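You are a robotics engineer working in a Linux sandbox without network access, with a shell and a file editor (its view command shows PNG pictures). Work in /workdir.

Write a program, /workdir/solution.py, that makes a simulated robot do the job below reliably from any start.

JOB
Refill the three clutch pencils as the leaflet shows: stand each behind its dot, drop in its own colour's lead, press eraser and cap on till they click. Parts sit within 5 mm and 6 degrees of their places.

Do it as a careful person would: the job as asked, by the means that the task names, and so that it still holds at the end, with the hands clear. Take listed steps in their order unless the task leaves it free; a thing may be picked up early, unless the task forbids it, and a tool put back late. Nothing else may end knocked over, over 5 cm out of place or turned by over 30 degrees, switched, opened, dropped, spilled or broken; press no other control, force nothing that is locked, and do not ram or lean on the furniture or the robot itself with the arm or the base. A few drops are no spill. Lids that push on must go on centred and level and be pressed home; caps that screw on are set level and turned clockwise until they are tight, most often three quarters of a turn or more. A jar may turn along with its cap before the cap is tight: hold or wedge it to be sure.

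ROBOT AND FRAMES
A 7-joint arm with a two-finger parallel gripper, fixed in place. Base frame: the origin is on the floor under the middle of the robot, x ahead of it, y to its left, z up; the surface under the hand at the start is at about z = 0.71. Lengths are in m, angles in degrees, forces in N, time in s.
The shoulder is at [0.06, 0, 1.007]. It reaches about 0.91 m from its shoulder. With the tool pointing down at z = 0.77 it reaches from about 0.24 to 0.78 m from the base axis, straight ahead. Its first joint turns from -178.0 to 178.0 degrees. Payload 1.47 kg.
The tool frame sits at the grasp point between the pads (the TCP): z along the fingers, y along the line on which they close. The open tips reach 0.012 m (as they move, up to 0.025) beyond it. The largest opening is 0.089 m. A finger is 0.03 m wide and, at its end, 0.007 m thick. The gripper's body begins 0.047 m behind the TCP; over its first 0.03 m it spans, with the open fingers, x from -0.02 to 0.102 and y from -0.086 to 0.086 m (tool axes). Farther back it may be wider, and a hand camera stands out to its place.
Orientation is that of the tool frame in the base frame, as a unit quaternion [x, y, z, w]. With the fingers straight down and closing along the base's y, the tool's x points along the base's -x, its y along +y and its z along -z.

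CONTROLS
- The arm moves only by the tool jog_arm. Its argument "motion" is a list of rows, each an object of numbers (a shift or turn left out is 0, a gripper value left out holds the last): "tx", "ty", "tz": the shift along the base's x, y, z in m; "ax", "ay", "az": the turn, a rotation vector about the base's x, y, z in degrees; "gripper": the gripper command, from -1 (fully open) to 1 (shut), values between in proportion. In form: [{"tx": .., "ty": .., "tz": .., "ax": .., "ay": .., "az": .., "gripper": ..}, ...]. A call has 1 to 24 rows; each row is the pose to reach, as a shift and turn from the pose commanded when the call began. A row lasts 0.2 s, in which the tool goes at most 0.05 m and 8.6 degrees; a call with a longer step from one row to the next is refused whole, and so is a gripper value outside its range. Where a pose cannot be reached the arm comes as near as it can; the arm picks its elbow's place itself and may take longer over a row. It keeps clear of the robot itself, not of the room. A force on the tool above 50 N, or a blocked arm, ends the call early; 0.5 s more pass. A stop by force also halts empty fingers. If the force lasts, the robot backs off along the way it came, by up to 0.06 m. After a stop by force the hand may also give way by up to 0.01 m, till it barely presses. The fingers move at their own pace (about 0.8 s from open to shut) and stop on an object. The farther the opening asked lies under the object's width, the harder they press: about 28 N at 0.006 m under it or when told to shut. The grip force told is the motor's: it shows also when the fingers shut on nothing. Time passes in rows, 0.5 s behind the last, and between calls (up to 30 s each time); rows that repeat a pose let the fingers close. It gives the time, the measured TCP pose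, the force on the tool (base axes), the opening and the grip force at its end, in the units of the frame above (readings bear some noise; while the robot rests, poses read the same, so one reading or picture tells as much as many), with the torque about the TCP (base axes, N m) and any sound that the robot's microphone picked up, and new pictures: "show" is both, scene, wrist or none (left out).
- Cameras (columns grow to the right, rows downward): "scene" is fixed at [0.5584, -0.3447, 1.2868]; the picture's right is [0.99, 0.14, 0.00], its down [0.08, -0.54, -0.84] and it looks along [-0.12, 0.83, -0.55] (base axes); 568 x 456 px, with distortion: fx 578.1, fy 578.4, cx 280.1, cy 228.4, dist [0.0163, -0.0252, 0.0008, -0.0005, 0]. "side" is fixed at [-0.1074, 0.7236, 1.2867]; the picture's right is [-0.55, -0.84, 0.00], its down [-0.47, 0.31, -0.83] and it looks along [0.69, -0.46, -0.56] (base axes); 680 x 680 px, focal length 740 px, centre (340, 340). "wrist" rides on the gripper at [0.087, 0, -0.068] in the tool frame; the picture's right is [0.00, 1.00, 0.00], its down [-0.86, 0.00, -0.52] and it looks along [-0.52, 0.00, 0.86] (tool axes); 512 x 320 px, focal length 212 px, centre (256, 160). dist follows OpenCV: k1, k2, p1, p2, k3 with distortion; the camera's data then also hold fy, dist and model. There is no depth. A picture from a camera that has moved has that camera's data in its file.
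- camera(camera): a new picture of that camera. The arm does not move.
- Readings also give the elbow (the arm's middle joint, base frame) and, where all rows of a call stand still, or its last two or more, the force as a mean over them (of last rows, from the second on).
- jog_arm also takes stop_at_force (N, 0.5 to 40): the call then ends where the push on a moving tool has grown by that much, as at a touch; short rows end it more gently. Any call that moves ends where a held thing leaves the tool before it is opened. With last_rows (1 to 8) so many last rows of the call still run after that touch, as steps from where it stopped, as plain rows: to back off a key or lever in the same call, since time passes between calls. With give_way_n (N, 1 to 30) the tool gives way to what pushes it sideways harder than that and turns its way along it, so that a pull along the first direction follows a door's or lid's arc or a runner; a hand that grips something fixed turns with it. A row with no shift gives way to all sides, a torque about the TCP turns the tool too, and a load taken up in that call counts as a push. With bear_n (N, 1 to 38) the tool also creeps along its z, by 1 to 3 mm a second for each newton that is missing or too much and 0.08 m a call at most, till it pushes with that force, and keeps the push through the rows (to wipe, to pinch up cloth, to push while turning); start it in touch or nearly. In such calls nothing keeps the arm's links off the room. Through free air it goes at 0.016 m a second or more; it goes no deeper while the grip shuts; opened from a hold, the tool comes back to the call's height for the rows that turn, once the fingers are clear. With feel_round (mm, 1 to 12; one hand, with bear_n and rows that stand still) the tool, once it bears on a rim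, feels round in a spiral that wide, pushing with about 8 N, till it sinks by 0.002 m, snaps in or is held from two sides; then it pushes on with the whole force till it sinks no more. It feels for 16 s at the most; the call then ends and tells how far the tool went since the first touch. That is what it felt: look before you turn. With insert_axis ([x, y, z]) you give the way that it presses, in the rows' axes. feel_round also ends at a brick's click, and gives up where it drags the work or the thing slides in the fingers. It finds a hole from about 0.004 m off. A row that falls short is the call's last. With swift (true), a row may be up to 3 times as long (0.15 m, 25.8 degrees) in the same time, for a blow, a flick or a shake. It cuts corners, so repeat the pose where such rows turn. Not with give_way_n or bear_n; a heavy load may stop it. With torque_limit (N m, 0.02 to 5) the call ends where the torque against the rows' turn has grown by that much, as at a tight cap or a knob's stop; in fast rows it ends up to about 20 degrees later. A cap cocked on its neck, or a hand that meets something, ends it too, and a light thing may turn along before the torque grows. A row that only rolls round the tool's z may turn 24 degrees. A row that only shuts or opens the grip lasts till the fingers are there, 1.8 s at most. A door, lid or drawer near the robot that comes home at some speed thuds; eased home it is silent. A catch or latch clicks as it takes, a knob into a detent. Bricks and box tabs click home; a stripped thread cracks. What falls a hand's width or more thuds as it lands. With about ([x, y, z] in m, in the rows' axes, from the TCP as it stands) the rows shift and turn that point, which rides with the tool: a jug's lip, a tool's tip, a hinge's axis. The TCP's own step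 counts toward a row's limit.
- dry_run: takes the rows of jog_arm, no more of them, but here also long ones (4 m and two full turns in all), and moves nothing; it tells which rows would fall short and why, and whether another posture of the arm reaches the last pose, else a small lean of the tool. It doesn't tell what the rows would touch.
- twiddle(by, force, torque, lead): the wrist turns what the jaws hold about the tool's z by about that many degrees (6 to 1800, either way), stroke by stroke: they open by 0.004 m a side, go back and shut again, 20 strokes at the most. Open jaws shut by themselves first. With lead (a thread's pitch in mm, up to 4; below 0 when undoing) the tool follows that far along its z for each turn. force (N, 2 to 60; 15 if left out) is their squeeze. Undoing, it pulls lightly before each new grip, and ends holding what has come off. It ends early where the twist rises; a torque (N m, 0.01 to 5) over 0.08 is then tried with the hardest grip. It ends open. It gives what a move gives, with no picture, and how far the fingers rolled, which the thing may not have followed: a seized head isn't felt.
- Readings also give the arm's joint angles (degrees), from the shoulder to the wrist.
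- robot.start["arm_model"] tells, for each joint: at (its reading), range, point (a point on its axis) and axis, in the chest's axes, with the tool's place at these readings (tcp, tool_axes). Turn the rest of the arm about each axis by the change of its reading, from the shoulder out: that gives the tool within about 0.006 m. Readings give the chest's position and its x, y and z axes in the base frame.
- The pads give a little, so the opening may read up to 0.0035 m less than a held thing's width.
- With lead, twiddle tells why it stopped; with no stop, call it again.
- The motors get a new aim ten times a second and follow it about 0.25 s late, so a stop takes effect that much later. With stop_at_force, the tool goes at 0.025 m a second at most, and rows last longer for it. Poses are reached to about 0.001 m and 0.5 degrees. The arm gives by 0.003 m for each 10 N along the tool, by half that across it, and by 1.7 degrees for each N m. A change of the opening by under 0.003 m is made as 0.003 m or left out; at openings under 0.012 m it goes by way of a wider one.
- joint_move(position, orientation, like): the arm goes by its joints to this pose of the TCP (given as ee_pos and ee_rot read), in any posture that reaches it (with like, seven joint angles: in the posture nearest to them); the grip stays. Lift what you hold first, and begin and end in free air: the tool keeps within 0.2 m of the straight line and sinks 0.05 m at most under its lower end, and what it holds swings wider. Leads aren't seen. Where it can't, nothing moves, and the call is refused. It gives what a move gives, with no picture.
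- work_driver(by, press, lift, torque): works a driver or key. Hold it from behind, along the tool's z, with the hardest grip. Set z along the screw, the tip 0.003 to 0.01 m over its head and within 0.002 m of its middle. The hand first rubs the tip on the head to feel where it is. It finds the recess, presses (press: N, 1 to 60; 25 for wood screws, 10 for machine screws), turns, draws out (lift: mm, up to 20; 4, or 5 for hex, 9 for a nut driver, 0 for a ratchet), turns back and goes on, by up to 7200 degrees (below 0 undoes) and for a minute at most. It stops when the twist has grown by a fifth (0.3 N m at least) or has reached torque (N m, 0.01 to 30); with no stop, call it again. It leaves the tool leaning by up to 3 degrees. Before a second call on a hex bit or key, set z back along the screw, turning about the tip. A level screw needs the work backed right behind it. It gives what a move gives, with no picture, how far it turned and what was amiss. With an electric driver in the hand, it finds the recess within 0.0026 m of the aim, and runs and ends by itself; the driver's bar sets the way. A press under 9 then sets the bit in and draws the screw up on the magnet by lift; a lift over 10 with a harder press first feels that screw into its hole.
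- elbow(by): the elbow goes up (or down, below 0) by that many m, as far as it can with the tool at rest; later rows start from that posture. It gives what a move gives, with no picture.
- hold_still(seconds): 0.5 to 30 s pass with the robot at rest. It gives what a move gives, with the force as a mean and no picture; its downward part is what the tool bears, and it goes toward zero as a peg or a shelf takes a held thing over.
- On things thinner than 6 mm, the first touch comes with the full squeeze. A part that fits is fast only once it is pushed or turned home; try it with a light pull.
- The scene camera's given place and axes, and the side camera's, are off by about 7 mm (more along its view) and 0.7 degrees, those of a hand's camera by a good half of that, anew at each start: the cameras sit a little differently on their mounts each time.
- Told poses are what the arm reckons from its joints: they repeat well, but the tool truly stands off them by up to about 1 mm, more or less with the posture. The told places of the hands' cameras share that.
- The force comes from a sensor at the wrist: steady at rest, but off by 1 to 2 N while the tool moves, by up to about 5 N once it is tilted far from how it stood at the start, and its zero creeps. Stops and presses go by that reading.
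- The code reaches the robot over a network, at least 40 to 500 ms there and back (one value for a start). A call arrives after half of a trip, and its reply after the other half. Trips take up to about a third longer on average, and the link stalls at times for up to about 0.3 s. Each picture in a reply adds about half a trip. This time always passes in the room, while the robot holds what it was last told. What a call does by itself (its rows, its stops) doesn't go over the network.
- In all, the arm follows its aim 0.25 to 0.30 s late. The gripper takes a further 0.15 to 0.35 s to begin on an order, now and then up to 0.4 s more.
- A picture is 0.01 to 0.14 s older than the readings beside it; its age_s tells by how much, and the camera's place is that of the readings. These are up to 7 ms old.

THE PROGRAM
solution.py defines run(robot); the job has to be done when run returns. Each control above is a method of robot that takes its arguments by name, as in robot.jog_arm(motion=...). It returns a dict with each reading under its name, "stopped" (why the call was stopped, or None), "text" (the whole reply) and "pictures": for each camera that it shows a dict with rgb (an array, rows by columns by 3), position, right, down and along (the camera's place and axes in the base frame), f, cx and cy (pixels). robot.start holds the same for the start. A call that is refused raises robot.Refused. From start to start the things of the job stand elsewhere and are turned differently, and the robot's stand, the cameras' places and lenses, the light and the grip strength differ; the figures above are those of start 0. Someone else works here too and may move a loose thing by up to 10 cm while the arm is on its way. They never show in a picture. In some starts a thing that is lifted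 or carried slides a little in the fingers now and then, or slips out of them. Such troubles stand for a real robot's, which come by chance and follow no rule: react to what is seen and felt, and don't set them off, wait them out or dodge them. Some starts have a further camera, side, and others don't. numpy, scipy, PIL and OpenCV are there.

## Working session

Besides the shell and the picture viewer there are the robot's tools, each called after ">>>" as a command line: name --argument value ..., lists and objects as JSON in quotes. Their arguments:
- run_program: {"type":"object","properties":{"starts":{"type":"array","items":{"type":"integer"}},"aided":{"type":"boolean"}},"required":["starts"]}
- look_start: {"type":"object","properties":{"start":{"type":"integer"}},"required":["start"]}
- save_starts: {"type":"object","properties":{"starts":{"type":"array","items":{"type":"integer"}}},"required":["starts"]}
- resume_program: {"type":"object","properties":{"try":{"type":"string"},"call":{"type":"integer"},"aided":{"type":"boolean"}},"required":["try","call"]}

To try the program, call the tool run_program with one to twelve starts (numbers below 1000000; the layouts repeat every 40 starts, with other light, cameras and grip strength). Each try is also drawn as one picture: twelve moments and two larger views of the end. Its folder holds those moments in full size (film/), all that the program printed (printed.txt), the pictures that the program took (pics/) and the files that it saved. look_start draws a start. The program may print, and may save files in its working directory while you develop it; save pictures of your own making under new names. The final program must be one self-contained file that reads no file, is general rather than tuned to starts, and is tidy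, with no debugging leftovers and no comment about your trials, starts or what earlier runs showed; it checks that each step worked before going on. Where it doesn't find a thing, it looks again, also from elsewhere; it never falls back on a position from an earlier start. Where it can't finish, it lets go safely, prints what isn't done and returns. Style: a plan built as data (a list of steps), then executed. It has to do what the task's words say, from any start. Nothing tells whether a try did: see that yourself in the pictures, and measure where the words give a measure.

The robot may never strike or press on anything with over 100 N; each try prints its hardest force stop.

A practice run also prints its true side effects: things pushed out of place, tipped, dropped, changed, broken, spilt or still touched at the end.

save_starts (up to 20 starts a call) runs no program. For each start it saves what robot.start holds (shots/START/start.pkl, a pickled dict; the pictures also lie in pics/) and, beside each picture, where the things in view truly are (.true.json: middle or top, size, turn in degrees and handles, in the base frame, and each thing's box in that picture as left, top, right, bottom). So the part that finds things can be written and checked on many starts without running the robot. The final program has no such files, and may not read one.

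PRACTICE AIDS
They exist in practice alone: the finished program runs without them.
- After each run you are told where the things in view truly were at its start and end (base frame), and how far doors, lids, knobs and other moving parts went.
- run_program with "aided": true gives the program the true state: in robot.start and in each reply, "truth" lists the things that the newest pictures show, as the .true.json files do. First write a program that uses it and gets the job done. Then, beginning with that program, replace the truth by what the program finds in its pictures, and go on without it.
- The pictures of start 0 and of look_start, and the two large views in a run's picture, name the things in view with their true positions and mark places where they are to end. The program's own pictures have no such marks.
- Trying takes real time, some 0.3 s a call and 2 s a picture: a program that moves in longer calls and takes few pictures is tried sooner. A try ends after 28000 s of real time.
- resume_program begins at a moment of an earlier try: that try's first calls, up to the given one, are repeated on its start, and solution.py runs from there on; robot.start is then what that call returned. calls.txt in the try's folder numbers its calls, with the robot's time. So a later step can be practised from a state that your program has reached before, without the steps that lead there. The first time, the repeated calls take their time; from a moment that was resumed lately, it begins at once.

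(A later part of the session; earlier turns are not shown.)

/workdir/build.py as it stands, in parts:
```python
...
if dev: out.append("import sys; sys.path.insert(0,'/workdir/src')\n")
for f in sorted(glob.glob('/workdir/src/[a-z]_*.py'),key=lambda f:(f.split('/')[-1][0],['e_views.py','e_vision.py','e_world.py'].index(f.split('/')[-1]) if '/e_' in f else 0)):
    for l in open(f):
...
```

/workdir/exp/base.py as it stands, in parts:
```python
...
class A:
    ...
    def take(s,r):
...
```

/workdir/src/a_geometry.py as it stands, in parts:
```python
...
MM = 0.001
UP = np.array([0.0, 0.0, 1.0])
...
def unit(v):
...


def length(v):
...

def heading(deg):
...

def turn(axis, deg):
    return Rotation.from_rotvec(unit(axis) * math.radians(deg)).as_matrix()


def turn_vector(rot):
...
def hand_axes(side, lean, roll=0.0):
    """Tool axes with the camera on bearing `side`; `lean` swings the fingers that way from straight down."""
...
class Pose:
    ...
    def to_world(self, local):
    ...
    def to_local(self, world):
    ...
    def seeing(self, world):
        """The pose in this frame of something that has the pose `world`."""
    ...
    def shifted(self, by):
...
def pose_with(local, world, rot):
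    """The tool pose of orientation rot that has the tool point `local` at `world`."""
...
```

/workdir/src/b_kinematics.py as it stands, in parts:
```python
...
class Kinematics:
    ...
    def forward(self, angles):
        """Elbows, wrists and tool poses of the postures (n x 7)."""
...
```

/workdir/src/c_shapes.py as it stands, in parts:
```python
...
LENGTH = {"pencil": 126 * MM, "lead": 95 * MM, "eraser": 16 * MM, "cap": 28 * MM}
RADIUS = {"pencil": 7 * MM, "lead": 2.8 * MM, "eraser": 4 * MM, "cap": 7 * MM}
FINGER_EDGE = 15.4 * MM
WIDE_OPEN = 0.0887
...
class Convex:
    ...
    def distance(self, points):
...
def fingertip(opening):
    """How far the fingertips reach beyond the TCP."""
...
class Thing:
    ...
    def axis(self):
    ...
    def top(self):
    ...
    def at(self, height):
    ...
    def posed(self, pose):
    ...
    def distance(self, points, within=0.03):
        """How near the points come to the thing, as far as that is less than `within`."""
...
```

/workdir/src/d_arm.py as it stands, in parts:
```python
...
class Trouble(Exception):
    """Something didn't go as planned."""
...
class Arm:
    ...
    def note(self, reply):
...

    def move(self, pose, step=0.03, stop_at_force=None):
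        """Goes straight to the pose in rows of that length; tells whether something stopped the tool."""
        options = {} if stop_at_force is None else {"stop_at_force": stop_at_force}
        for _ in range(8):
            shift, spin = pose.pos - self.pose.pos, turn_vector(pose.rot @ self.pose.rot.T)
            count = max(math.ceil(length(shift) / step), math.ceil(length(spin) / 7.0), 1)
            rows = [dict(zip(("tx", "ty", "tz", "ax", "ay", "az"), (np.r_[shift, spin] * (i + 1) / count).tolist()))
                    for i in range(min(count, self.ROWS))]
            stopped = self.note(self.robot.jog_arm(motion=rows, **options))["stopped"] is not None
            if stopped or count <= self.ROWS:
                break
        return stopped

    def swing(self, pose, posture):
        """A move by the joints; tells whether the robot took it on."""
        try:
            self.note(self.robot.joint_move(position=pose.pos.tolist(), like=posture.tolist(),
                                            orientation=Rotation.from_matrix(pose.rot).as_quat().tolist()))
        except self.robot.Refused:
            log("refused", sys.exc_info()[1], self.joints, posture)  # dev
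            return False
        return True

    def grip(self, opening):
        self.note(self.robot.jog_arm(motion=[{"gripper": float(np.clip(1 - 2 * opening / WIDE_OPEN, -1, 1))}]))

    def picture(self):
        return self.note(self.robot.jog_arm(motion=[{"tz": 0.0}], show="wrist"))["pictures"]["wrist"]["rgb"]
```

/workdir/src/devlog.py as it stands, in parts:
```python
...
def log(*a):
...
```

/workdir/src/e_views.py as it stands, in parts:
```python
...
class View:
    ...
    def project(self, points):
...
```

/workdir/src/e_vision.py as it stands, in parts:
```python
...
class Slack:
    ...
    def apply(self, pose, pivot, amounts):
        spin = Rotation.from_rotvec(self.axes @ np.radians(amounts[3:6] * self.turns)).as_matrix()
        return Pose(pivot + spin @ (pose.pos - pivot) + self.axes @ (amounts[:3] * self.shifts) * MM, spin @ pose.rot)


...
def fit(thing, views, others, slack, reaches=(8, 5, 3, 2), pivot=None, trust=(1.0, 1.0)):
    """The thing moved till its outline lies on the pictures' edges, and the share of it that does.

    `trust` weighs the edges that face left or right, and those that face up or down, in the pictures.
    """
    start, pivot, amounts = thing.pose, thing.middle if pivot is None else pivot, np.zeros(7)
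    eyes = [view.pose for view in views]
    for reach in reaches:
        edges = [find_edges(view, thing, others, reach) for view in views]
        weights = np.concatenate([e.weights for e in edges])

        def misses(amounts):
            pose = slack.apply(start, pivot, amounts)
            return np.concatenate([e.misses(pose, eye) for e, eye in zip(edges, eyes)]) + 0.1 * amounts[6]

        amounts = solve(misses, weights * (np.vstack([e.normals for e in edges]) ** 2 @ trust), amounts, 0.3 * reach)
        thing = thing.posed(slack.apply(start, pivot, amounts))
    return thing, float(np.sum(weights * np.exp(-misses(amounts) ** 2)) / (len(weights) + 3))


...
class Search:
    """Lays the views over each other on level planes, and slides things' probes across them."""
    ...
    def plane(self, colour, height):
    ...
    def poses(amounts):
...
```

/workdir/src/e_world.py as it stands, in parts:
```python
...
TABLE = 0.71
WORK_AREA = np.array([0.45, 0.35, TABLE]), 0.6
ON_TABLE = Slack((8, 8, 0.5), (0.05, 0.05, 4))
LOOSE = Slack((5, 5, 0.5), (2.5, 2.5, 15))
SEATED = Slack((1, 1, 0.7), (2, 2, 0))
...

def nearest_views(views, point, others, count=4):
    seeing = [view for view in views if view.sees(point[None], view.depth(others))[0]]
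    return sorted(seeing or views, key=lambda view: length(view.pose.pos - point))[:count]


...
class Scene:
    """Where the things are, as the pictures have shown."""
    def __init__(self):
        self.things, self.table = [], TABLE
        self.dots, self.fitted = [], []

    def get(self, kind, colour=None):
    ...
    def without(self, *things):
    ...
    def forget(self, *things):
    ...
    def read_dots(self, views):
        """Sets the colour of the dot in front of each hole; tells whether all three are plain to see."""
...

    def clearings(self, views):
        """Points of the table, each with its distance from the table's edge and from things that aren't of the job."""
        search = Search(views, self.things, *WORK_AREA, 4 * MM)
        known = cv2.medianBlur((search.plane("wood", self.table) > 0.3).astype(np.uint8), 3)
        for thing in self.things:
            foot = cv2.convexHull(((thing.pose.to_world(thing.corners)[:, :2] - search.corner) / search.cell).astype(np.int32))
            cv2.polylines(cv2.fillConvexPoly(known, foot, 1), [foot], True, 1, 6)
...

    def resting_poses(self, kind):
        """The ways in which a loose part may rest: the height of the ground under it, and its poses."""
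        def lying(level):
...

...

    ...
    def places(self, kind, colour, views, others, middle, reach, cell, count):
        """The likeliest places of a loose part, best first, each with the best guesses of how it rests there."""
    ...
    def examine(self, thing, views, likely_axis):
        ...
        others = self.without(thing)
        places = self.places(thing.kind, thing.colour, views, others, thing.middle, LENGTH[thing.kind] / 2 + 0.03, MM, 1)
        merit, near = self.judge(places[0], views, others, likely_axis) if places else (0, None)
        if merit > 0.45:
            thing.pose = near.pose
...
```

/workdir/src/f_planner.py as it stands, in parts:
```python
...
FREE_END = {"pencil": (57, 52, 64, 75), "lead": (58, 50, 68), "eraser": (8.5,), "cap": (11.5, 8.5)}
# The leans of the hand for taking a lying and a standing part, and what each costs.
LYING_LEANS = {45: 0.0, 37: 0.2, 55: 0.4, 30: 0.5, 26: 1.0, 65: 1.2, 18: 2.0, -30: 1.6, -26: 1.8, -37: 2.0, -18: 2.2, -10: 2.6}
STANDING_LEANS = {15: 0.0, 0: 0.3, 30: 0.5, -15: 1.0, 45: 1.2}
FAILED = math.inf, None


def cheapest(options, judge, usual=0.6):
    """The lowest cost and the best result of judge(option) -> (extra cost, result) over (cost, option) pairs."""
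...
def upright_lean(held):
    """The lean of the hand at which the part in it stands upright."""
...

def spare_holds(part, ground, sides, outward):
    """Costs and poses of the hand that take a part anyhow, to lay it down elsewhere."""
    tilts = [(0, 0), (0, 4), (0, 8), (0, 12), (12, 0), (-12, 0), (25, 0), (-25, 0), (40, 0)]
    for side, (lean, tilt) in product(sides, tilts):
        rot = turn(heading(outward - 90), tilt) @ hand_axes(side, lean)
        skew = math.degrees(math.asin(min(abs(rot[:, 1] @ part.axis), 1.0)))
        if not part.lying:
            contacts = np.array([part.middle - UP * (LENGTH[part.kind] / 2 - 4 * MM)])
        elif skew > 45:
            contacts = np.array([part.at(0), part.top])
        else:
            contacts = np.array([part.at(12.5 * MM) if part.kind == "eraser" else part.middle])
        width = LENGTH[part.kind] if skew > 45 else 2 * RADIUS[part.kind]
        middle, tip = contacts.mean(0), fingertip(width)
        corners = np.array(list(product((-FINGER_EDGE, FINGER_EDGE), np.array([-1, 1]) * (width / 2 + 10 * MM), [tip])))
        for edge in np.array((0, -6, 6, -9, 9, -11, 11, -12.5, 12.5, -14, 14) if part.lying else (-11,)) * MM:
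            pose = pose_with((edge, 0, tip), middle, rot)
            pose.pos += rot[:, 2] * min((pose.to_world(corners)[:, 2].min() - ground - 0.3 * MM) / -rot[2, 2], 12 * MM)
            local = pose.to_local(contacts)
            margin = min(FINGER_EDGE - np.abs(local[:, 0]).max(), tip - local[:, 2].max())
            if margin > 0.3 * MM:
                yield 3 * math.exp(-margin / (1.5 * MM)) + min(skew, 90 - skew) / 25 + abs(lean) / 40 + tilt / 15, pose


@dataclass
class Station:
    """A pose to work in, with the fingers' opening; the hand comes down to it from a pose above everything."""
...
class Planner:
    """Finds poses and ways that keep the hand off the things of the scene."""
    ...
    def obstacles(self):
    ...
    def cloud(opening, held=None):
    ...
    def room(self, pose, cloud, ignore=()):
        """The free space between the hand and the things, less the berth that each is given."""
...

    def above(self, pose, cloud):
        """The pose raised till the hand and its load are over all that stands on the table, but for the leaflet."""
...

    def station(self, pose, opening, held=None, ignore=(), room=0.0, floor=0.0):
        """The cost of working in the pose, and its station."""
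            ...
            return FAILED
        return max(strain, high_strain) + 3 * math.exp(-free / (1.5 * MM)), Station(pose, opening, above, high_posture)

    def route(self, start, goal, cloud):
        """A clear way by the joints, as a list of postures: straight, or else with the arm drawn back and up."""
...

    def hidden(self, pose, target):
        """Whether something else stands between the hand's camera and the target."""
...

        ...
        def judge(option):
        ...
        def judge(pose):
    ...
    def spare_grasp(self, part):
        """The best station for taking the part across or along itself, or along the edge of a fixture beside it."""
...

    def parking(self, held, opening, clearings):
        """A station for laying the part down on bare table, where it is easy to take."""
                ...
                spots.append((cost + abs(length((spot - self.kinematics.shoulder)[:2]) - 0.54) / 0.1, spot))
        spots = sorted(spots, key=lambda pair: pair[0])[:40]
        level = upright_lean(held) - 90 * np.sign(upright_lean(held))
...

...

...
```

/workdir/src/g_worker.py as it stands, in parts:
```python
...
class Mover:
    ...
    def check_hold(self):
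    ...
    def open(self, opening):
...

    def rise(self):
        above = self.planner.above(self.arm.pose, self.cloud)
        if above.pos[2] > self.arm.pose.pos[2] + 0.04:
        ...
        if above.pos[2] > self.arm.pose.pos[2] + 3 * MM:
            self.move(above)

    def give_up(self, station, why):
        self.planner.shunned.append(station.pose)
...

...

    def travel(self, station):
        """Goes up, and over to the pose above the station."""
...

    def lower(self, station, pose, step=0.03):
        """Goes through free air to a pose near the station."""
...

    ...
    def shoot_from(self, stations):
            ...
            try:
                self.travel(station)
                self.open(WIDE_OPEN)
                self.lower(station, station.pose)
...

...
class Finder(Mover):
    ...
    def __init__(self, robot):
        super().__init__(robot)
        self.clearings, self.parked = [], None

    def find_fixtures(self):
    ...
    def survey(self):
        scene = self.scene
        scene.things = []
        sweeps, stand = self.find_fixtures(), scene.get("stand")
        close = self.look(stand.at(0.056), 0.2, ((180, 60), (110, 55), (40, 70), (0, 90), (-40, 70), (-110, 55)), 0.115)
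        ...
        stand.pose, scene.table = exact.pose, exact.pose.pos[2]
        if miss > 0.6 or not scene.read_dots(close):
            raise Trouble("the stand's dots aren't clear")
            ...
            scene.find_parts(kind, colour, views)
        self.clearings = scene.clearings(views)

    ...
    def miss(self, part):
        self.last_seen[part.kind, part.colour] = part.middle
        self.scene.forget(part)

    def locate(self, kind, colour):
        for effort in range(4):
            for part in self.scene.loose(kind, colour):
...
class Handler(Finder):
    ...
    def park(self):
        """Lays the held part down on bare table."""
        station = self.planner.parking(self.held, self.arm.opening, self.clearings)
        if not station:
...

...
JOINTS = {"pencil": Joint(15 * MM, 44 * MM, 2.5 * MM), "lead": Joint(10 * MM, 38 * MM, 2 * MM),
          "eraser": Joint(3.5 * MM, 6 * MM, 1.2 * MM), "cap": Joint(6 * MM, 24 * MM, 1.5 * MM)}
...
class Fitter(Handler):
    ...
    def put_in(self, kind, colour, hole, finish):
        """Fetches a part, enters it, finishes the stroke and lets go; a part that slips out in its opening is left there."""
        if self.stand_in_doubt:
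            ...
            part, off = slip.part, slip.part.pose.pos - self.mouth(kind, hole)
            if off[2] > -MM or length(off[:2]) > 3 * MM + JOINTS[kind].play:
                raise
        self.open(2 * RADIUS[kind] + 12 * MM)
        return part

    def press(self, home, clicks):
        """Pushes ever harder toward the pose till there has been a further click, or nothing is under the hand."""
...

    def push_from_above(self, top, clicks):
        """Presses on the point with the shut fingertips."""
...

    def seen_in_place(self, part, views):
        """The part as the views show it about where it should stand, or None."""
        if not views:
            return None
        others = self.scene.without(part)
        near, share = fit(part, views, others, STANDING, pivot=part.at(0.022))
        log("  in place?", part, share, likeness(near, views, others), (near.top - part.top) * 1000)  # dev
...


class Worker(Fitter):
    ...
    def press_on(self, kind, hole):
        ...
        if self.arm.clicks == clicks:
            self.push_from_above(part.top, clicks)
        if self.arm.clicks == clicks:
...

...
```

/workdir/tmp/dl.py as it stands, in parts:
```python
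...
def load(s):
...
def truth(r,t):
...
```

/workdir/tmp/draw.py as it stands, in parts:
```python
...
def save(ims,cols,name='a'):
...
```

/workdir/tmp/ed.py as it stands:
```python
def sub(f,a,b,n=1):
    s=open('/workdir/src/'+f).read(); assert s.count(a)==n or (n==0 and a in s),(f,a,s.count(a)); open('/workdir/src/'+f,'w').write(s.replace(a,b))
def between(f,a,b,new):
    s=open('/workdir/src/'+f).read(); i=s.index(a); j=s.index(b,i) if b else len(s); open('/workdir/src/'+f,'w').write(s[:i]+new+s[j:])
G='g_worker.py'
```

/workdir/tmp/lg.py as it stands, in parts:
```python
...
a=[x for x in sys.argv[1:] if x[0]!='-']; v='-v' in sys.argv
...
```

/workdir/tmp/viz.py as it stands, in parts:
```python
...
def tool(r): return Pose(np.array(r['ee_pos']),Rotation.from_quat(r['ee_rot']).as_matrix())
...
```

View /workdir/runs/022_start91/pics/000_scene.png

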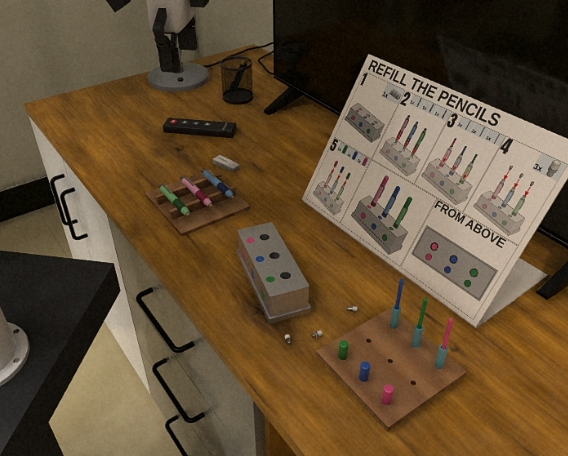

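```bash
cd /workdir && python3 - <<'E'
import sys; sys.path.insert(0,'/workdir/tmp')
from dl import *
out=[]
for s in (91,92,85,86,84):
    st,cam,D=load(s)
    for i,r in enumerate(D):
        h=r['held']
        if h and h.kind=='eraser' and r['tag']=='aim' and D[i-1]['tag']!='aim':
            v=r['view']; t=truth(r,v.load[0])
            loc=v.tool.to_local(np.array(t['centre']))*1000 if t else None
            print(s,'%.0f'%r['time'],'held mid',h.middle*1000,'true',loc,'tilt',t and t['tilt'],'lean %.0f'%upright_lean(h),'tip %.1f'%(fingertip(r['opening'])*1000), 'top',h.top*1000)
            c=v.project(v.load[0].middle).astype(int)
            if len(out)<8: out.append(cv2.resize(np.clip(v.raw[c[1]-25:c[1]+25,c[0]-20:c[0]+20]*1.8,0,255).astype(np.uint8),None,fx=4,fy=4,interpolation=cv2.INTER_CUBIC))
cv2.imwrite('/workdir/tmp/a.png',np.hstack(out)[...,::-1])
E
```

```text
91 460 held mid [ 4.3  0.  26. ] true [ 3.6  0.4 27.8] tilt 1 lean 62 tip 24.7 top [11.4  0.  22.3]
91 531 held mid [ 4.6  0.  26.2] true [ 3.7 -0.3 26.6] tilt 4 lean 60 tip 24.7 top [11.5  0.  22.2]
91 672 held mid [-4.5  0.  25.9] true [-4.2 -0.8 26.1] tilt 4 lean -60 tip 24.7 top [-11.5   0.   21.9]
91 943 held mid [-5.3 -0.  25.8] true [-5.1  0.1 26. ] tilt 3 lean -60 tip 24.7 top [-12.2  -0.   21.8]
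92 593 held mid [-4.1 -0.  26.3] true [-3.7 -0.7 26.8] tilt 3 lean -60 tip 24.7 top [-11.   -0.   22.3]
92 837 held mid [-5.1  0.  25.7] true [-3.6 -0.5 26.7] tilt 4 lean -60 tip 24.7 top [-12.    0.   21.7]
85 634 held mid [ 0.1  0.  25.2] true [-0.6 -0.9 25.8] tilt 1 lean 0 tip 24.7 top [ 0.1 -0.  17.2]
85 827 held mid [-8.5 -0.  25.4] true [-7.8  0.8 25.4] tilt 3 lean -44 tip 24.7 top [-14.1  -0.   19.6]
85 1008 held mid [-3.6 -0.  26.4] true [-3.5  0.8 26.1] tilt 6 lean -59 tip 24.7 top [-10.5   0.   22.2]
86 554 held mid [-8.4 -0.  25.6] true [-8.4 -0.3 25.6] tilt 3 lean -44 tip 24.7 top [-14.   -0.   19.8]
86 652 held mid [-7.7  0.  25.4] true [-7.3 -0.1 25.4] tilt 2 lean -53 tip 24.7 top [-14.    0.   20.6]
86 822 held mid [-6.6  0.  26.1] true [-7.4 -0.9 26.5] tilt 3 lean -52 tip 24.7 top [-12.9   0.   21.2]
84 494 held mid [-0. -0. 25.] true [-0.1  0.1 24.7] tilt 0 lean -0 tip 24.7 top [-0.1  0.  17. ]
84 640 held mid [-8.2 -0.  25.4] true [-7.4 -0.3 25.6] tilt 3 lean -52 tip 24.7 top [-14.5  -0.   20.5]
84 782 held mid [-7.8 -0.  25.9] true [-7.3  0.1 26.3] tilt 4 lean -52 tip 24.7 top [-14.   -0.   20.9]
```

```bash
cd /workdir && python3 - <<'E'
import sys; sys.path.insert(0,'tmp')
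from ed import *
# --- arm
between('d_arm.py','    def move(self, pose, step=0.03','    def swing(','''    def jog(self, rows, **options):
        try:
            return self.note(self.robot.jog_arm(motion=rows, **options))
        except self.robot.Refused as refusal:
            raise Trouble(f"the robot refused a move: {refusal}") from refusal

    def follow(self, poses, stop_at_force=None):
        """Goes through the poses, one to a row; tells whether something stopped the tool."""
        options = {} if stop_at_force is None else {"stop_at_force": stop_at_force}
        for first in range(0, len(poses), self.ROWS):
            steps = [np.r_[pose.pos - self.pose.pos, turn_vector(pose.rot @ self.pose.rot.T)].tolist()
                     for pose in poses[first:first + self.ROWS]]
            if self.jog([dict(zip(("tx", "ty", "tz", "ax", "ay", "az"), step)) for step in steps], **options)["stopped"]:
                return True
        return False

    def move(self, pose, step=0.03, stop_at_force=None):
        """Goes straight to the pose in rows of that length; tells whether something stopped the tool."""
        shift, spin = pose.pos - self.pose.pos, turn_vector(pose.rot @ self.pose.rot.T)
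        count = max(math.ceil(length(shift) / step), math.ceil(length(spin) / 7.0), 1)
        return self.follow([Pose(self.pose.pos + share * shift, turn_by(share * spin) @ self.pose.rot)
                            for share in np.arange(1, count + 1) / count], stop_at_force)

''')
sub('d_arm.py','self.note(self.robot.jog_arm(motion=[{"gripper": float(np.clip(1 - 2 * opening / WIDE_OPEN, -1, 1))}]))','self.jog([{"gripper": float(np.clip(1 - 2 * opening / WIDE_OPEN, -1, 1))}])')
sub('d_arm.py','self.note(self.robot.jog_arm(motion=[{"tz": 0.0}], show="wrist"))["pictures"]','self.jog([{"tz": 0.0}], show="wrist")["pictures"]')
sub('a_geometry.py','''def turn(axis, deg):
    return Rotation.from_rotvec(unit(axis) * math.radians(deg)).as_matrix()
''','''def turn_by(vector):
    return Rotation.from_rotvec(np.radians(vector)).as_matrix()


def turn(axis, deg):
    return turn_by(unit(axis) * deg)
''')
sub('e_vision.py','spin = Rotation.from_rotvec(self.axes @ np.radians(amounts[3:6] * self.turns)).as_matrix()','spin = turn_by(self.axes @ (amounts[3:6] * self.turns))')
sub('e_vision.py','''    start, pivot, amounts = thing.pose, thing.middle if pivot is None else pivot, np.zeros(7)
''','''    if not views:
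        return thing, 0.0
    start, pivot, amounts = thing.pose, thing.middle if pivot is None else pivot, np.zeros(7)
''')
# --- scene
sub('e_world.py','''WORK_AREA = np.array([0.45, 0.35, TABLE]), 0.6
''','''WORK_AREA = np.array([0.45, 0.35, TABLE]), 0.6
MAP_CELL = 4 * MM
''')
sub('e_world.py','''        self.dots, self.fitted = [], []
''','''        self.dots, self.fitted, self.margins = [], [], np.ones((1, 1))
''')
between('e_world.py','    def clearings(self, views):','    def resting_poses(','''    def map_table(self, views):
        """Notes how far each point of the table is from its edge and from things that aren't of the job."""
        search = Search(views, self.things, *WORK_AREA, MAP_CELL)
        known = cv2.medianBlur((search.plane("wood", self.table) > 0.3).astype(np.uint8), 3)
        for thing in self.things:
            foot = cv2.convexHull(map_cells(thing.pose.to_world(thing.corners)))
            cv2.polylines(cv2.fillConvexPoly(known, foot, 1), [foot], True, 1, 6)
        self.margins = cv2.distanceTransform(known, cv2.DIST_L2, 5) * MAP_CELL

    def margin(self, points):
        """The least distance from the table's edge and from unknown things of those points that are low over it."""
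        cells = np.clip(map_cells(points[points[:, 2] < self.table + 0.1]), 0, len(self.margins) - 1)
        return float(self.margins[cells[:, 1], cells[:, 0]].min(initial=1.0))

''')
sub('e_world.py','''def nearest_views(''','''def map_cells(points):
    return ((points - WORK_AREA[0] + WORK_AREA[1])[:, :2] / MAP_CELL).astype(np.int32)


def nearest_views(''')
sub('e_world.py','''        places = self.places(thing.kind, thing.colour, views, others, thing.middle, LENGTH[thing.kind] / 2 + 0.03, MM, 1)
        merit, near = self.judge(places[0], views, others, likely_axis) if places else (0, None)
''','''        places = self.places(thing.kind, thing.colour, views, others, thing.middle, LENGTH[thing.kind] / 2 + 0.03, MM, 2)
        merit, near = self.judge([thing] + [guess for place in places for guess in place], views, others, likely_axis)
''')
# --- planner
sub('f_planner.py','''FAILED = math.inf, None
''','''# Heights over the table for carrying: as low as things allow, or above all of them but the leaflet.
LOW_LEVELS, HIGH_LEVEL = (0.025, 0.045, 0.065, 0.09), 0.175
FAILED = math.inf, None
''')
between('f_planner.py','    def above(self, pose, cloud):','    def station(','''    def above(self, pose, cloud, level=HIGH_LEVEL):
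        """The pose raised till the hand and its load are over the level."""
        return pose.shifted(UP * max(0.0, self.scene.table + level - pose.to_world(cloud)[:, 2].min()))

''')
sub('f_planner.py','''        return max(strain, high_strain) + 3 * math.exp(-free / (1.5 * MM)), Station(pose, opening, above, high_posture)
''','''        risk = 3 * math.exp(-free / (1.5 * MM)) + 6 * (room > 0 and self.scene.margin(pose.to_world(hand)) < 5 * MM)
        return max(strain, high_strain) + risk, Station(pose, opening, above, high_posture)
''')
sub('f_planner.py','''    def hidden(self, pose, target):''','''    def low_way(self, pose, joints, station, cloud):
        """Poses that lead straight to over the station and no higher than need be, so that what slips out stays near."""
        count = int(max(length(station.pose.pos - pose.pos) / 0.012, np.abs(station.posture - joints).sum() / 6.5)) + 2
        turning = self.kinematics.forward(np.linspace(joints, station.posture, count))[2]
        line = [Pose(pos, tool.rot) for pos, tool in zip(np.linspace(pose.pos, station.pose.pos, count), turning)]
        if all(self.kinematics.posture(p)[1] < 6 for p in line[::4]):
            for level in LOW_LEVELS:
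                way = [self.above(p, cloud, level) for p in line]
                if all(self.room(p, cloud) > 8 * MM and self.scene.margin(p.to_world(cloud)) > 5 * MM for p in way):
                    return way
        return []

    def hidden(self, pose, target):''')
between('f_planner.py','    def parking(self, held, opening, clearings):','        spots = sorted(','''    def parking(self, held, opening, near):
        """A station for laying the part down on bare table, where it is easy to take."""
        half, spots = LENGTH[held.kind] / 2, []
        for x, y in product(np.arange(-WORK_AREA[1], WORK_AREA[1], 0.024), repeat=2):
            spot = np.r_[WORK_AREA[0][:2] + (x, y), self.scene.table]
            margin = self.scene.margin(spot[None])
            free = margin > 0.04 and min(thing.distance(spot[None] + UP * 4 * MM, 0.2) for thing in self.obstacles()) - half
            if free > 0.015:
                cramped = max(0.0, 0.1 + half - margin) / 0.02 + max(0.0, 0.055 - free) / 0.015
                stretch = abs(length((spot - self.kinematics.shoulder)[:2]) - 0.54) / 0.1
                spots.append((cramped + stretch + length((spot - near)[:2]) / 0.2, spot))
''')
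# --- worker
sub(G,'''        self.clearings, self.parked = [], None
''','''        self.parked = None
''')
sub(G,'self.clearings = scene.clearings(views)','scene.map_table(views)')
sub(G,'''        scene.things = []
        sweeps,''','''        scene.things = []
        sweeps,''')
sub(G,'''        if not views:
            return None
        others = self.scene.without(part)''','''        others = self.scene.without(part)''')
sub(G,'if miss > 0.6 or not scene.read_dots(close):','if miss > 0.6 or not scene.read_dots(close or sweeps):')
between(G,'    def rise(self):','    def give_up(','''    def rise(self, level=HIGH_LEVEL):
        above = self.planner.above(self.arm.pose, self.cloud, level)
        if above.pos[2] > self.arm.pose.pos[2] + 0.04:
            self.move(self.arm.pose.shifted(UP * 0.03), 0.01)
        if above.pos[2] > self.arm.pose.pos[2] + 3 * MM:
            self.move(above, 0.03 if level == HIGH_LEVEL else 0.01)

''')
between(G,'    def travel(self, station):','    def lower(','''    def arrive(self, station, pose):
        miss = self.arm.pose.seeing(pose)
        if length(miss.pos) > 0.01 or length(turn_vector(miss.rot)) > 5:
            self.give_up(station, "the arm found no way there")

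    def travel(self, station):
        """Goes up, and over to the pose above the station."""
        self.rise()
        dev_drop(self, 0)  # dev
        way = self.planner.route(self.arm.joints, station.posture, self.cloud)
        for posture in way:
            self.swing(station.above if posture is way[-1] else self.planner.kinematics.forward(posture)[2][0], posture)
        dev_drop(self, 1)  # dev
        self.arrive(station, station.above)

    def carry(self, station):
        """Takes the held part to over the station, by a low way if there is one."""
        way = self.planner.low_way(self.arm.pose, self.arm.joints, station, self.cloud)
        log("  low way", len(way), way and way[-1].to_world(self.cloud)[:, 2].min() * 1000 - 710)  # dev
        if not way:
            return self.travel(station)
        self.move(way[0], 0.01)
        self.arm.follow(way[1:])
        self.check_hold()
        return self.arrive(station, way[-1])

''')
sub(G,'''    def rise(self, level=HIGH_LEVEL):
        above = self.planner.above(self.arm.pose, self.cloud, level)''','''    def rise(self):
        above = self.planner.above(self.arm.pose, self.cloud)''')
sub(G,'self.move(above, 0.03 if level == HIGH_LEVEL else 0.01)','self.move(above)')
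sub(G,'''        self.scene.forget(part)
        self.rise()

    def park(self):''','''        self.scene.forget(part)

    def park(self):''')
sub(G,'self.planner.parking(self.held, self.arm.opening, self.clearings)','self.planner.parking(self.held, self.arm.opening, self.arm.pose.pos)')
sub(G,'''        self.travel(station)
        self.move(station.pose.shifted(UP * 0.008), 0.005, 5)''','''        self.carry(station)
        self.move(station.pose.shifted(UP * 0.008), 0.005, 5)''')
open('src/devlog.py','a').write('''
DROP={('pencil','pink'):0,('pencil','green'):1,('lead','blue'):0,('lead','green'):1}
def dev_drop(w,when):
    if TRUTH[0] is not None and w.held and DROP.get((w.held.kind,w.held.colour))==when:
        del DROP[w.held.kind,w.held.colour]; log('DEVDROP',w.held)
        w.arm.grip(0.03); w.arm.grip(0.0); w.check_hold()
''')
E
python3 build.py dev
cat > tmp/lw.py <<'E'
import sys,time; sys.path.insert(0,'/workdir/tmp')
from dl import *
for s in sys.argv[1:]:
    st,cam,D=load(s)
    sc=Scene(); first=[r for r in D if r['tag']=='last_look'][0]
    sc.things=first['things']; sc.table=sc.get('stand').pose.pos[2]
    V=[r['view'] for r in D if r['time']<first['time'] and (r['view'].tool.pos[2]>0.95 or r is not None)]
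    sc.map_table(V)
    pl=Planner(st,cam,sc)
    for r in D:
        if r['tag']!='last_look': continue
        sc.things=r['things']; p0=r['view'].tool.shifted(UP*-0.03)
        part=min([t for t in sc.things if t.kind in LENGTH],key=lambda t:length(t.middle-p0.to_world((0,0,0.02))))
        if part.kind not in('eraser','cap') or not part.lying: continue
        held=part.posed(p0.seeing(part.pose))
        if abs(held.axis[1])<0.5 and abs(abs(upright_lean(held))-90)>12 and abs(upright_lean(held))<70: continue
        sc.things=sc.without(part); t=time.time()
        op=2*RADIUS[part.kind] if abs(held.axis[1])<0.5 else LENGTH[part.kind]
        stn=pl.parking(held,op,p0.pos); t1=time.time()
        q=pl.kinematics.posture(p0)[0]; cl=pl.cloud(op,held)
        way=pl.low_way(p0,q,stn,cl)
        print(s,part,p0.pos*1000,'->',stn.pose.pos*1000,'margin %.0f'%(sc.margin(stn.pose.pos[None])*1000),len(way),way and round(way[-1].to_world(cl)[:,2].min()*1000-710),'%.1f %.1f s'%(t1-t,time.time()-t1))
E
python3 tmp/lw.py 82 84 85 86 87 88 89 90 91 92
```

```text
1903 lines
82 the eraser [741.6 214.4 737.8] -> [556.9 344.5 735.9] margin 154 20 25 1.2 0.1 s
82 the eraser [637.1 367.9 735. ] -> [537.1 348.4 735. ] margin 143 22 25 0.5 0.0 s
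82 the blue cap [490.1 509.4 737.1] -> [543.4 338.3 736.1] margin 143 0 [] 0.8 0.0 s
82 the blue cap [490.4 509.2 737.4] -> [543.7 339.5 737.1] margin 143 0 [] 0.9 0.0 s
82 the blue cap [490.3 509.5 737.3] -> [543.4 338.3 736.4] margin 143 0 [] 0.7 0.0 s
82 the blue cap [490.1 509.1 737.1] -> [543.7 338.7 736.3] margin 143 0 [] 0.8 0.0 s
82 the blue cap [490.7 510.  737. ] -> [542.9 338.5 736.3] margin 143 0 [] 0.9 0.0 s
84 the eraser [685.2 163.9 735.3] -> [662.2  64.4 735. ] margin 182 36 25 1.9 0.1 s
84 the eraser [618.6 220.7 734.9] -> [625.3  11.2 734.9] margin 118 19 65 1.0 0.1 s
84 the green cap [457.6 125.8 750.3] -> [596.5  26.3 739.1] margin 110 80 45 1.2 0.2 s
85 the eraser [711.7 333.3 738. ] -> [397.3 475.1 737.6] margin 135 0 [] 1.3 0.1 s
85 the eraser [541.6 339.7 734.6] -> [397.6 467.5 734.6] margin 129 0 [] 1.0 0.0 s
86 the eraser [732.4 142.2 735.5] -> [740.3  92.2 735.1] margin 108 45 25 0.6 0.1 s
86 the blue cap [677.1 191.8 747.2] -> [763.2 112.6 739.7] margin 139 41 65 0.7 0.1 s
87 the eraser [561.3  80.  734.9] -> [641.3  31.8 734.7] margin 95 28 25 0.8 0.1 s
87 the eraser [635.3 269.7 737.2] -> [661.   65.5 737.4] margin 132 42 65 2.1 0.1 s
88 the eraser [650.3 234.3 734.6] -> [634.8  96.3 734.9] margin 138 25 45 1.5 0.1 s
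88 the pink cap [526.2 100.8 749.4] -> [619.4  95.2 738.4] margin 126 75 45 0.9 0.2 s
89 the eraser [720.5 192.9 735.1] -> [742.9 124.8 734.9] margin 134 12 24 1.0 0.0 s
89 the eraser [759.4 244.4 738.5] -> [716.4 114.9 738.3] margin 110 47 24 1.3 0.1 s
90 the eraser [660.8 228.8 734.9] -> [546.6 282.7 734.7] margin 255 22 25 1.2 0.1 s
90 the eraser [530.3  46.  735.3] -> [665.1 -18.6 735.1] margin 123 23 65 1.5 0.1 s
90 the eraser [112.9 537.1 735.3] -> [111.  538.3 734.6] margin 132 15 25 0.9 0.0 s
90 the blue cap [539.8  95.5 747.7] -> [666.6  -9.8 736.4] margin 134 19 65 1.5 0.0 s
91 the eraser [471.4 118.  734.9] -> [570.9 261.  734.9] margin 225 57 90 2.1 0.2 s
91 the eraser [523.4 265.9 734.8] -> [569.1 249.  734.6] margin 226 14 25 2.2 0.0 s
92 the eraser [514.5  73.3 735.3] -> [589.5 111.2 735.2] margin 162 18 25 1.5 0.0 s
92 the eraser [401.8 279.7 736.2] -> [599.8  98.4 735.7] margin 162 44 90 1.3 0.1 s
92 the eraser [553.4 285.1 735.8] -> [599.8 115.9 735.2] margin 174 17 65 1.8 0.0 s
```

>>> run_program --starts '[93,94]' --aided true

```text
start 93: the program ran to its end; ended at 919 s after 433 calls; force stops 0; side effects: none; picture: runs/023_start93/film.png
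truly, at the start (base frame, m): pencil stand middle [0.384, 0.432, 0.738], turned -38.0 degrees; clutch pencil middle [0.201, 0.537, 0.738], turned 134.0 degrees; colour lead middle [0.583, 0.265, 0.769], turned -45.0 degrees; clutch pencil middle [0.236, 0.57, 0.738], turned 134.0 degrees; colour lead middle [0.52, 0.329, 0.769], turned -45.0 degrees; clutch pencil middle [0.166, 0.504, 0.738], turned 134.0 degrees; colour lead middle [0.551, 0.297, 0.769], turned -45.0 degrees; eraser plug middle [0.535, 0.135, 0.714], turned -64.0 degrees; push cap middle [0.513, 0.195, 0.735], turned -45.0 degrees; eraser plug middle [0.376, 0.295, 0.714], turned 138.0 degrees; push cap middle [0.481, 0.226, 0.735], turned -45.0 degrees; eraser plug middle [0.507, 0.152, 0.714], turned -64.0 degrees; push cap middle [0.451, 0.274, 0.728], turned -48.0 degrees; pencil rest middle [0.199, 0.539, 0.723], turned -46.0 degrees
truly, at the end (base frame, m): pencil stand middle [0.384, 0.432, 0.738], turned -38.0 degrees; clutch pencil middle [0.348, 0.468, 0.785], turned 118.0 degrees; colour lead middle [0.348, 0.468, 0.782], turned -128.0 degrees; clutch pencil middle [0.387, 0.438, 0.785], turned 120.0 degrees; colour lead middle [0.387, 0.436, 0.782], turned -81.0 degrees; clutch pencil middle [0.369, 0.421, 0.774], turned 80.0 degrees; colour lead middle [0.551, 0.297, 0.769], turned -45.0 degrees; eraser plug middle [0.387, 0.437, 0.85], turned -62.0 degrees; push cap middle [0.348, 0.468, 0.849], turned -120.0 degrees; eraser plug middle [0.376, 0.295, 0.714], turned 138.0 degrees; push cap middle [0.387, 0.437, 0.849], turned -149.0 degrees; eraser plug middle [0.348, 0.468, 0.85], turned 147.0 degrees; push cap middle [0.451, 0.274, 0.728], turned -48.0 degrees; pencil leaflet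 middle [0.521, 0.602, 0.843], turned -36.0 degrees; refill rack middle [0.516, 0.262, 0.735], turned -45.0 degrees; pencil rest middle [0.199, 0.539, 0.723], turned -47.0 degrees
truly, parts that move: top grey drawer slides from 0 (shut) to 400 (open) mm: 0 at the start, 0 to 0 on the way, 0 at the end; remote volume down button slides from 0 (shut) to 2 (open) mm: -0 at the start, -0 to -0 on the way, -0 at the end; remote volume up button slides from 0 (shut) to 2 (open) mm: -0 at the start, -0 to -0 on the way, -0 at the end
stand the left pencil behind its dot: the pink pencil slipped out of the fingers
stand the left pencil behind its dot: the pink pencil isn't where it was
stand the right pencil behind its dot: the green pencil slipped out of the fingers
stand the right pencil behind its dot: the fingers have no room at the green pencil
stand the right pencil behind its dot: the fingers have no room at the green pencil
stand the right pencil behind its dot: the fingers have no room at the green pencil
stand the right pencil behind its dot: the fingers have no room at the green pencil
stand the right pencil behind its dot: the fingers have no room at the green pencil
drop the lead into the middle pencil: the blue lead slipped out of the fingers
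Not done: stand the right pencil behind its dot; drop the lead into the right pencil; press an eraser into the right pencil; press the cap onto the right pencil

start 94: the program ran to its end; ended at 963 s after 454 calls; force stops 0; side effects: none; picture: runs/023_start94/film.png
truly, at the start (base frame, m): pencil stand middle [0.411, 0.433, 0.738], turned 79.0 degrees; clutch pencil middle [0.193, 0.552, 0.738], turned 133.0 degrees; colour lead middle [0.619, 0.301, 0.769], turned -45.0 degrees; clutch pencil middle [0.228, 0.585, 0.738], turned 133.0 degrees; colour lead middle [0.555, 0.364, 0.769], turned -45.0 degrees; clutch pencil middle [0.158, 0.52, 0.738], turned 133.0 degrees; colour lead middle [0.587, 0.333, 0.769], turned -45.0 degrees; eraser plug middle [0.52, 0.329, 0.723], turned -45.0 degrees; push cap middle [0.548, 0.23, 0.735], turned -45.0 degrees; eraser plug middle [0.484, 0.248, 0.714], turned -146.0 degrees; push cap middle [0.516, 0.262, 0.735], turned -45.0 degrees; eraser plug middle [0.518, 0.398, 0.714], turned -130.0 degrees; push cap middle [0.484, 0.294, 0.735], turned -45.0 degrees; refill rack middle [0.551, 0.297, 0.735], turned -45.0 degrees
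truly, at the end (base frame, m): pencil stand middle [0.41, 0.433, 0.738], turned 79.0 degrees; clutch pencil middle [0.397, 0.385, 0.785], turned 11.0 degrees; colour lead middle [0.396, 0.385, 0.781], turned -136.0 degrees; clutch pencil middle [0.405, 0.435, 0.785], turned 130.0 degrees; colour lead middle [0.405, 0.435, 0.781], turned -39.0 degrees; clutch pencil middle [0.412, 0.484, 0.785], turned 124.0 degrees; colour lead middle [0.586, 0.333, 0.769], turned -45.0 degrees; eraser plug middle [0.396, 0.385, 0.85], turned 16.0 degrees; push cap middle [0.396, 0.385, 0.849], turned -104.0 degrees; eraser plug middle [0.484, 0.248, 0.714], turned -146.0 degrees; push cap middle [0.405, 0.434, 0.848], turned -103.0 degrees; eraser plug middle [0.405, 0.434, 0.85], turned 126.0 degrees; push cap middle [0.484, 0.294, 0.735], turned -45.0 degrees; refill rack middle [0.551, 0.298, 0.735], turned -45.0 degrees; pencil leaflet middle [0.62, 0.597, 0.843], turned -47.0 degrees; pencil rest middle [0.191, 0.554, 0.723], turned -47.0 degrees
truly, parts that move: top grey drawer slides from 0 (shut) to 400 (open) mm: 0 at the start, 0 to 0 on the way, 0 at the end; remote volume down button slides from 0 (shut) to 2 (open) mm: -0 at the start, -0 to -0 on the way, -0 at the end
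stand the left pencil behind its dot: the pink pencil slipped out of the fingers
stand the right pencil behind its dot: the green pencil slipped out of the fingers
stand the right pencil behind its dot: no green pencil is to be seen
drop the lead into the middle pencil: the blue lead slipped out of the fingers
Not done: stand the right pencil behind its dot; drop the lead into the right pencil; press an eraser into the right pencil; press the cap onto the right pencil
```

```bash
cd /workdir && for s in 93 94; do echo == $s; python3 tmp/lg.py $s | sed 's/  */ /g' | awk '$1>140 && $1<640' | grep -E "DEVDROP|loose|TROUBLE|examine|grasp|search|park|low way|last look|in place" | cut -c1-130 | head -34; done; python3 - <<'E'
from PIL import Image
import glob
ims=[Image.open(sorted(glob.glob(f'/workdir/runs/023_start{s}/film/*'))[-1]) for s in (93,94)]
W=Image.new('RGB',(1280,400)); [W.paste(im,(640*i,0)) for i,im in enumerate(ims)]; W.save('/workdir/tmp/a.png')
E
```

```text
== 93
146 in place? blue pencil 0.68 0.76 [ 0.4 -0.6 -0.8]
146 grasp pink pencil fitting lean -54 29.00 [ 90. 43. -4. 67. -24. 97. 136.]
157 last look 0.76 0.82 [ 0.6 -0.8 -0. ] -0.06
168 DEVDROP pink pencil
171 TROUBLE pink pencil slipped out of fingers
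171 search pencil pink 0
190 loose pencil pink 0.66 [207. 531. 738.] z0
190 grasp pink pencil fitting lean -52 29.00 [ 90. 42. -4. 69. -23. 96. 136.]
202 last look 0.66 0.78 [-4. 4.7 0.1] -0.13
202 TROUBLE pink pencil isn't where it was
205 search pencil pink 0
220 loose pencil pink 0.78 [202. 538. 738.] z-0
220 grasp pink pencil fitting lean -53 29.00 [ 90. 43. -4. 66. -23. 97. 136.]
232 last look 0.75 0.82 [ 0.3 -0.6 0.1] -0.20
287 in place? pink pencil 0.67 0.81 [ 0.1 -0.7 -0.7]
287 grasp green pencil fitting lean -53 29.00 [ 99. 35. -12. 80. -19. 92. 138.]
298 last look 0.75 0.81 [ 0.2 -0.3 -0. ] -0.35
313 DEVDROP green pencil
315 TROUBLE green pencil slipped out of fingers
315 search pencil green 0
333 loose pencil green 0.73 [370. 420. 774.] z0 0.35 [472. 254. 738.] z0
344 examine green pencil 0.67 [369.5 420.8 772.9] yaw 170 z -0.01 rw 1.00
344 TROUBLE fingers have no room at green pencil
357 examine green pencil 0.72 [369.5 420.9 773.6] yaw 170 z -0.01 rw 1.00
357 TROUBLE fingers have no room at green pencil
370 examine green pencil 0.72 [369.2 420.7 773.7] yaw 170 z -0.01 rw 1.00
370 TROUBLE fingers have no room at green pencil
384 examine green pencil 0.72 [369.3 420.6 773.2] yaw 170 z -0.01 rw 1.00
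384 TROUBLE fingers have no room at green pencil
397 examine green pencil 0.68 [369.3 420.9 773.6] yaw 170 z -0.01 rw 1.00
397 TROUBLE fingers have no room at green pencil
397 grasp blue lead fitting lean 14 20.11 [ 39. 9. 0. 110. -12. 50. 46.]
411 last look 0.60 0.66 [ 1.1 0.4 -0. ] -0.00
422 DEVDROP blue lead
== 94
162 in place? blue pencil 0.68 0.82 [-0.2 -0.9 -0.7]
162 grasp pink pencil fitting lean -53 29.00 [ 90. 48. -3. 58. -24. 101. 136.]
174 last look 0.76 0.81 [ 0.5 -0.5 0. ] 0.03
186 DEVDROP pink pencil
188 TROUBLE pink pencil slipped out of fingers
188 search pencil pink 0
207 loose pencil pink 0.82 [196. 544. 740.] z0
207 grasp pink pencil fitting lean -39 29.00 [ 94. 45. -4. 66. -32. 99. 132.]
220 last look 0.66 0.81 [-0.3 0.6 0.1] 0.05
275 in place? pink pencil 0.67 0.86 [-0.8 0.4 -0.8]
275 grasp green pencil fitting lean -54 29.00 [ 99. 39. -12. 73. -18. 95. 138.]
287 last look 0.77 0.81 [ 0.3 -0.7 0. ] -0.02
308 DEVDROP green pencil
312 TROUBLE green pencil slipped out of fingers
312 search pencil green 0
328 loose pencil green
328 search pencil green 1
414 loose pencil green
414 search pencil green 2
481 loose pencil green
481 TROUBLE no green pencil is to be seen
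481 grasp blue lead fitting lean 15 19.68 [ 39. 19. 1. 97. -12. 54. 46.]
494 last look 0.66 0.68 [ 0.5 0.1 -0. ] -0.00
506 DEVDROP blue lead
509 TROUBLE blue lead slipped out of fingers
509 search lead blue 0
527 grasp blue lead fitting lean 14 20.71 [ 39. 19. 1. 97. -12. 54. 46.]
538 last look 0.69 0.69 [ 0.9 0.5 -0. ] -0.00
575 grasp pink lead fitting lean 15 20.45 [ 22. 24. 3. 88. 12. 59. -56.]
588 last look 0.86 0.85 [-0.5 0.5 -0. ] -0.00
```

View /workdir/tmp/a.png

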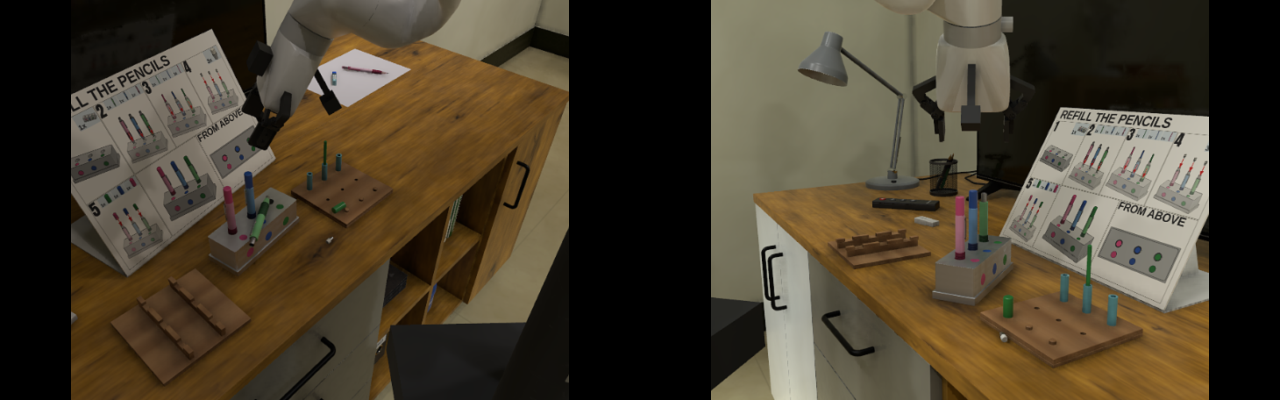

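```bash
cd /workdir && python3 - <<'E'
import sys; sys.path.insert(0,'tmp')
from ed import *
sub(G,'''        """Fetches a part, enters it, finishes the stroke and lets go; a part that slips out in its opening is left there."""''',
'''        """Fetches a part, enters it, finishes the stroke and lets go.

        A part that slips out over its opening may have landed in it, and is left to the step's own check; a lead, which
        can't be seen in there, only if it had already entered.
        """''')
sub(G,'''            if off[2] > -MM or length(off[:2]) > 3 * MM + JOINTS[kind].play:
                raise
''','''            if length(off[:2]) > 0.012 or (kind == "lead" and off[2] > -MM):
                raise
            print(slip)
''')
between(G,'    def push_from_above(self, top, clicks):','    def seen_in_place(','''    def push_from_above(self, part, clicks):
        """Feels for the part's top with the shut fingertips, and presses on it."""
        poses = [(0.0, pose_with((0, 0, fingertip(0)), part.top, hand_axes(side, 0))) for side in range(0, 360, 15)]
        stack = [thing for thing in self.scene.things if thing.distance(part.top[None]) < 0.015]
        station = cheapest(poses, lambda pose: self.planner.station(pose, 0.0, None, stack))[1]
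        if not station:
            raise Trouble("the fingers have no room to press")
        self.travel(station)
        self.open(0.0)
        if not self.move(station.pose.shifted(UP * -2 * MM), 1.5 * MM, 2.5):
            self.last_seen[part.kind, part.colour] = part.middle
            raise Trouble(f"{part} isn't on the pencil")
        self.press(station.pose, clicks)

''')
sub(G,'self.push_from_above(part.top, clicks)','self.push_from_above(part, clicks)')
between('f_planner.py','def spare_holds(','@dataclass\nclass Station','''def spare_holds(part, ground, sides, outward):
    """Costs and poses of the hand that take a part anyhow, to lay it down elsewhere."""
    tilts = [(0, 0), (0, 4), (0, 8), (0, 12), (12, 0), (-12, 0), (25, 0), (-25, 0), (40, 0)]
    for side, (lean, tilt), (rank, height) in product(sides, tilts, enumerate(SPARE_GRIP[part.kind])):
        rot = turn(heading(outward - 90), tilt) @ hand_axes(side, lean)
        skew = math.degrees(math.asin(min(abs(rot[:, 1] @ part.axis), 1.0)))
        if not part.lying:
            contacts = np.array([part.middle - UP * (LENGTH[part.kind] / 2 - 4 * MM)])
        elif skew > 45:
            contacts = np.array([part.at(0), part.top])
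        else:
            contacts = np.array([part.at(height * MM)])
        width = LENGTH[part.kind] if skew > 45 else 2 * RADIUS[part.kind]
        middle, tip = contacts.mean(0), fingertip(width)
        corners = np.array(list(product((-FINGER_EDGE, FINGER_EDGE), np.array([-1, 1]) * (width / 2 + 10 * MM), [tip])))
        for edge in np.array((0, -6, 6, -9, 9, -11, 11, -12.5, 12.5, -14, 14) if part.lying else (-11,)) * MM:
            pose = pose_with((edge, 0, tip), middle, rot)
            pose.pos += rot[:, 2] * min((pose.to_world(corners)[:, 2].min() - ground - 0.3 * MM) / -rot[2, 2], 12 * MM)
            local = pose.to_local(contacts)
            margin = min(FINGER_EDGE - np.abs(local[:, 0]).max(), tip - local[:, 2].max())
            if margin > 0.3 * MM:
                awry = min(skew, 90 - skew) / 25 + abs(lean) / 40 + tilt / 15 + rank / 2
                yield 3 * math.exp(-margin / (1.5 * MM)) + awry, pose


''')
sub('f_planner.py','''# The leans of the hand for''','''# Where else along its length it may be held, in mm.
SPARE_GRIP = {"pencil": (63, 35, 90, 20, 108), "lead": (48, 25, 70, 8, 87), "eraser": (12.5,), "cap": (14,)}
# The leans of the hand for''')
s=open('src/devlog.py').read(); s=s[:s.index('DROP={')]+'''DROP={('pencil','pink'):(0,0.06,-0.06),('pencil','green'):(1,0.03,0.02),('lead','blue'):(0,-0.05,0.03),('lead','green'):(1,0.03,0.03),('cap','pink'):(1,0,0),('eraser',None):(1,0,0)}
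def dev_drop(w,when):
    if TRUTH[0] is not None and w.held and DROP.get((w.held.kind,w.held.colour),[9])[0]==when:
        _,x,y=DROP.pop((w.held.kind,w.held.colour)); log('DEVDROP',w.held)
        if x: w.arm.move(w.arm.pose.shifted(np.array([x,y,0])))
        w.arm.grip(0.03); w.arm.grip(0.0); w.check_hold()
'''
open('src/devlog.py','w').write(s)
E
python3 build.py dev
python3 - <<'E'
import sys,time; sys.path.insert(0,'/workdir/tmp')
from dl import *
st,cam,D=load(93)
r=[r for r in D if 350<r['time']<360][0]
sc=Scene(); sc.things=r['things']; sc.table=sc.get('stand').pose.pos[2]; pl=Planner(st,cam,sc)
p=sc.get('pencil','green'); t=time.time(); s=pl.spare_grasp(p); print(s and (p.pose.to_local(s.pose.to_world((0,0,.02)))*1000,s.opening),time.time()-t)
E
```

```text
1913 lines
(array([  0.3,   2. , 120.6]), np.float64(0.029244082151256193)) 8.147341966629028
```

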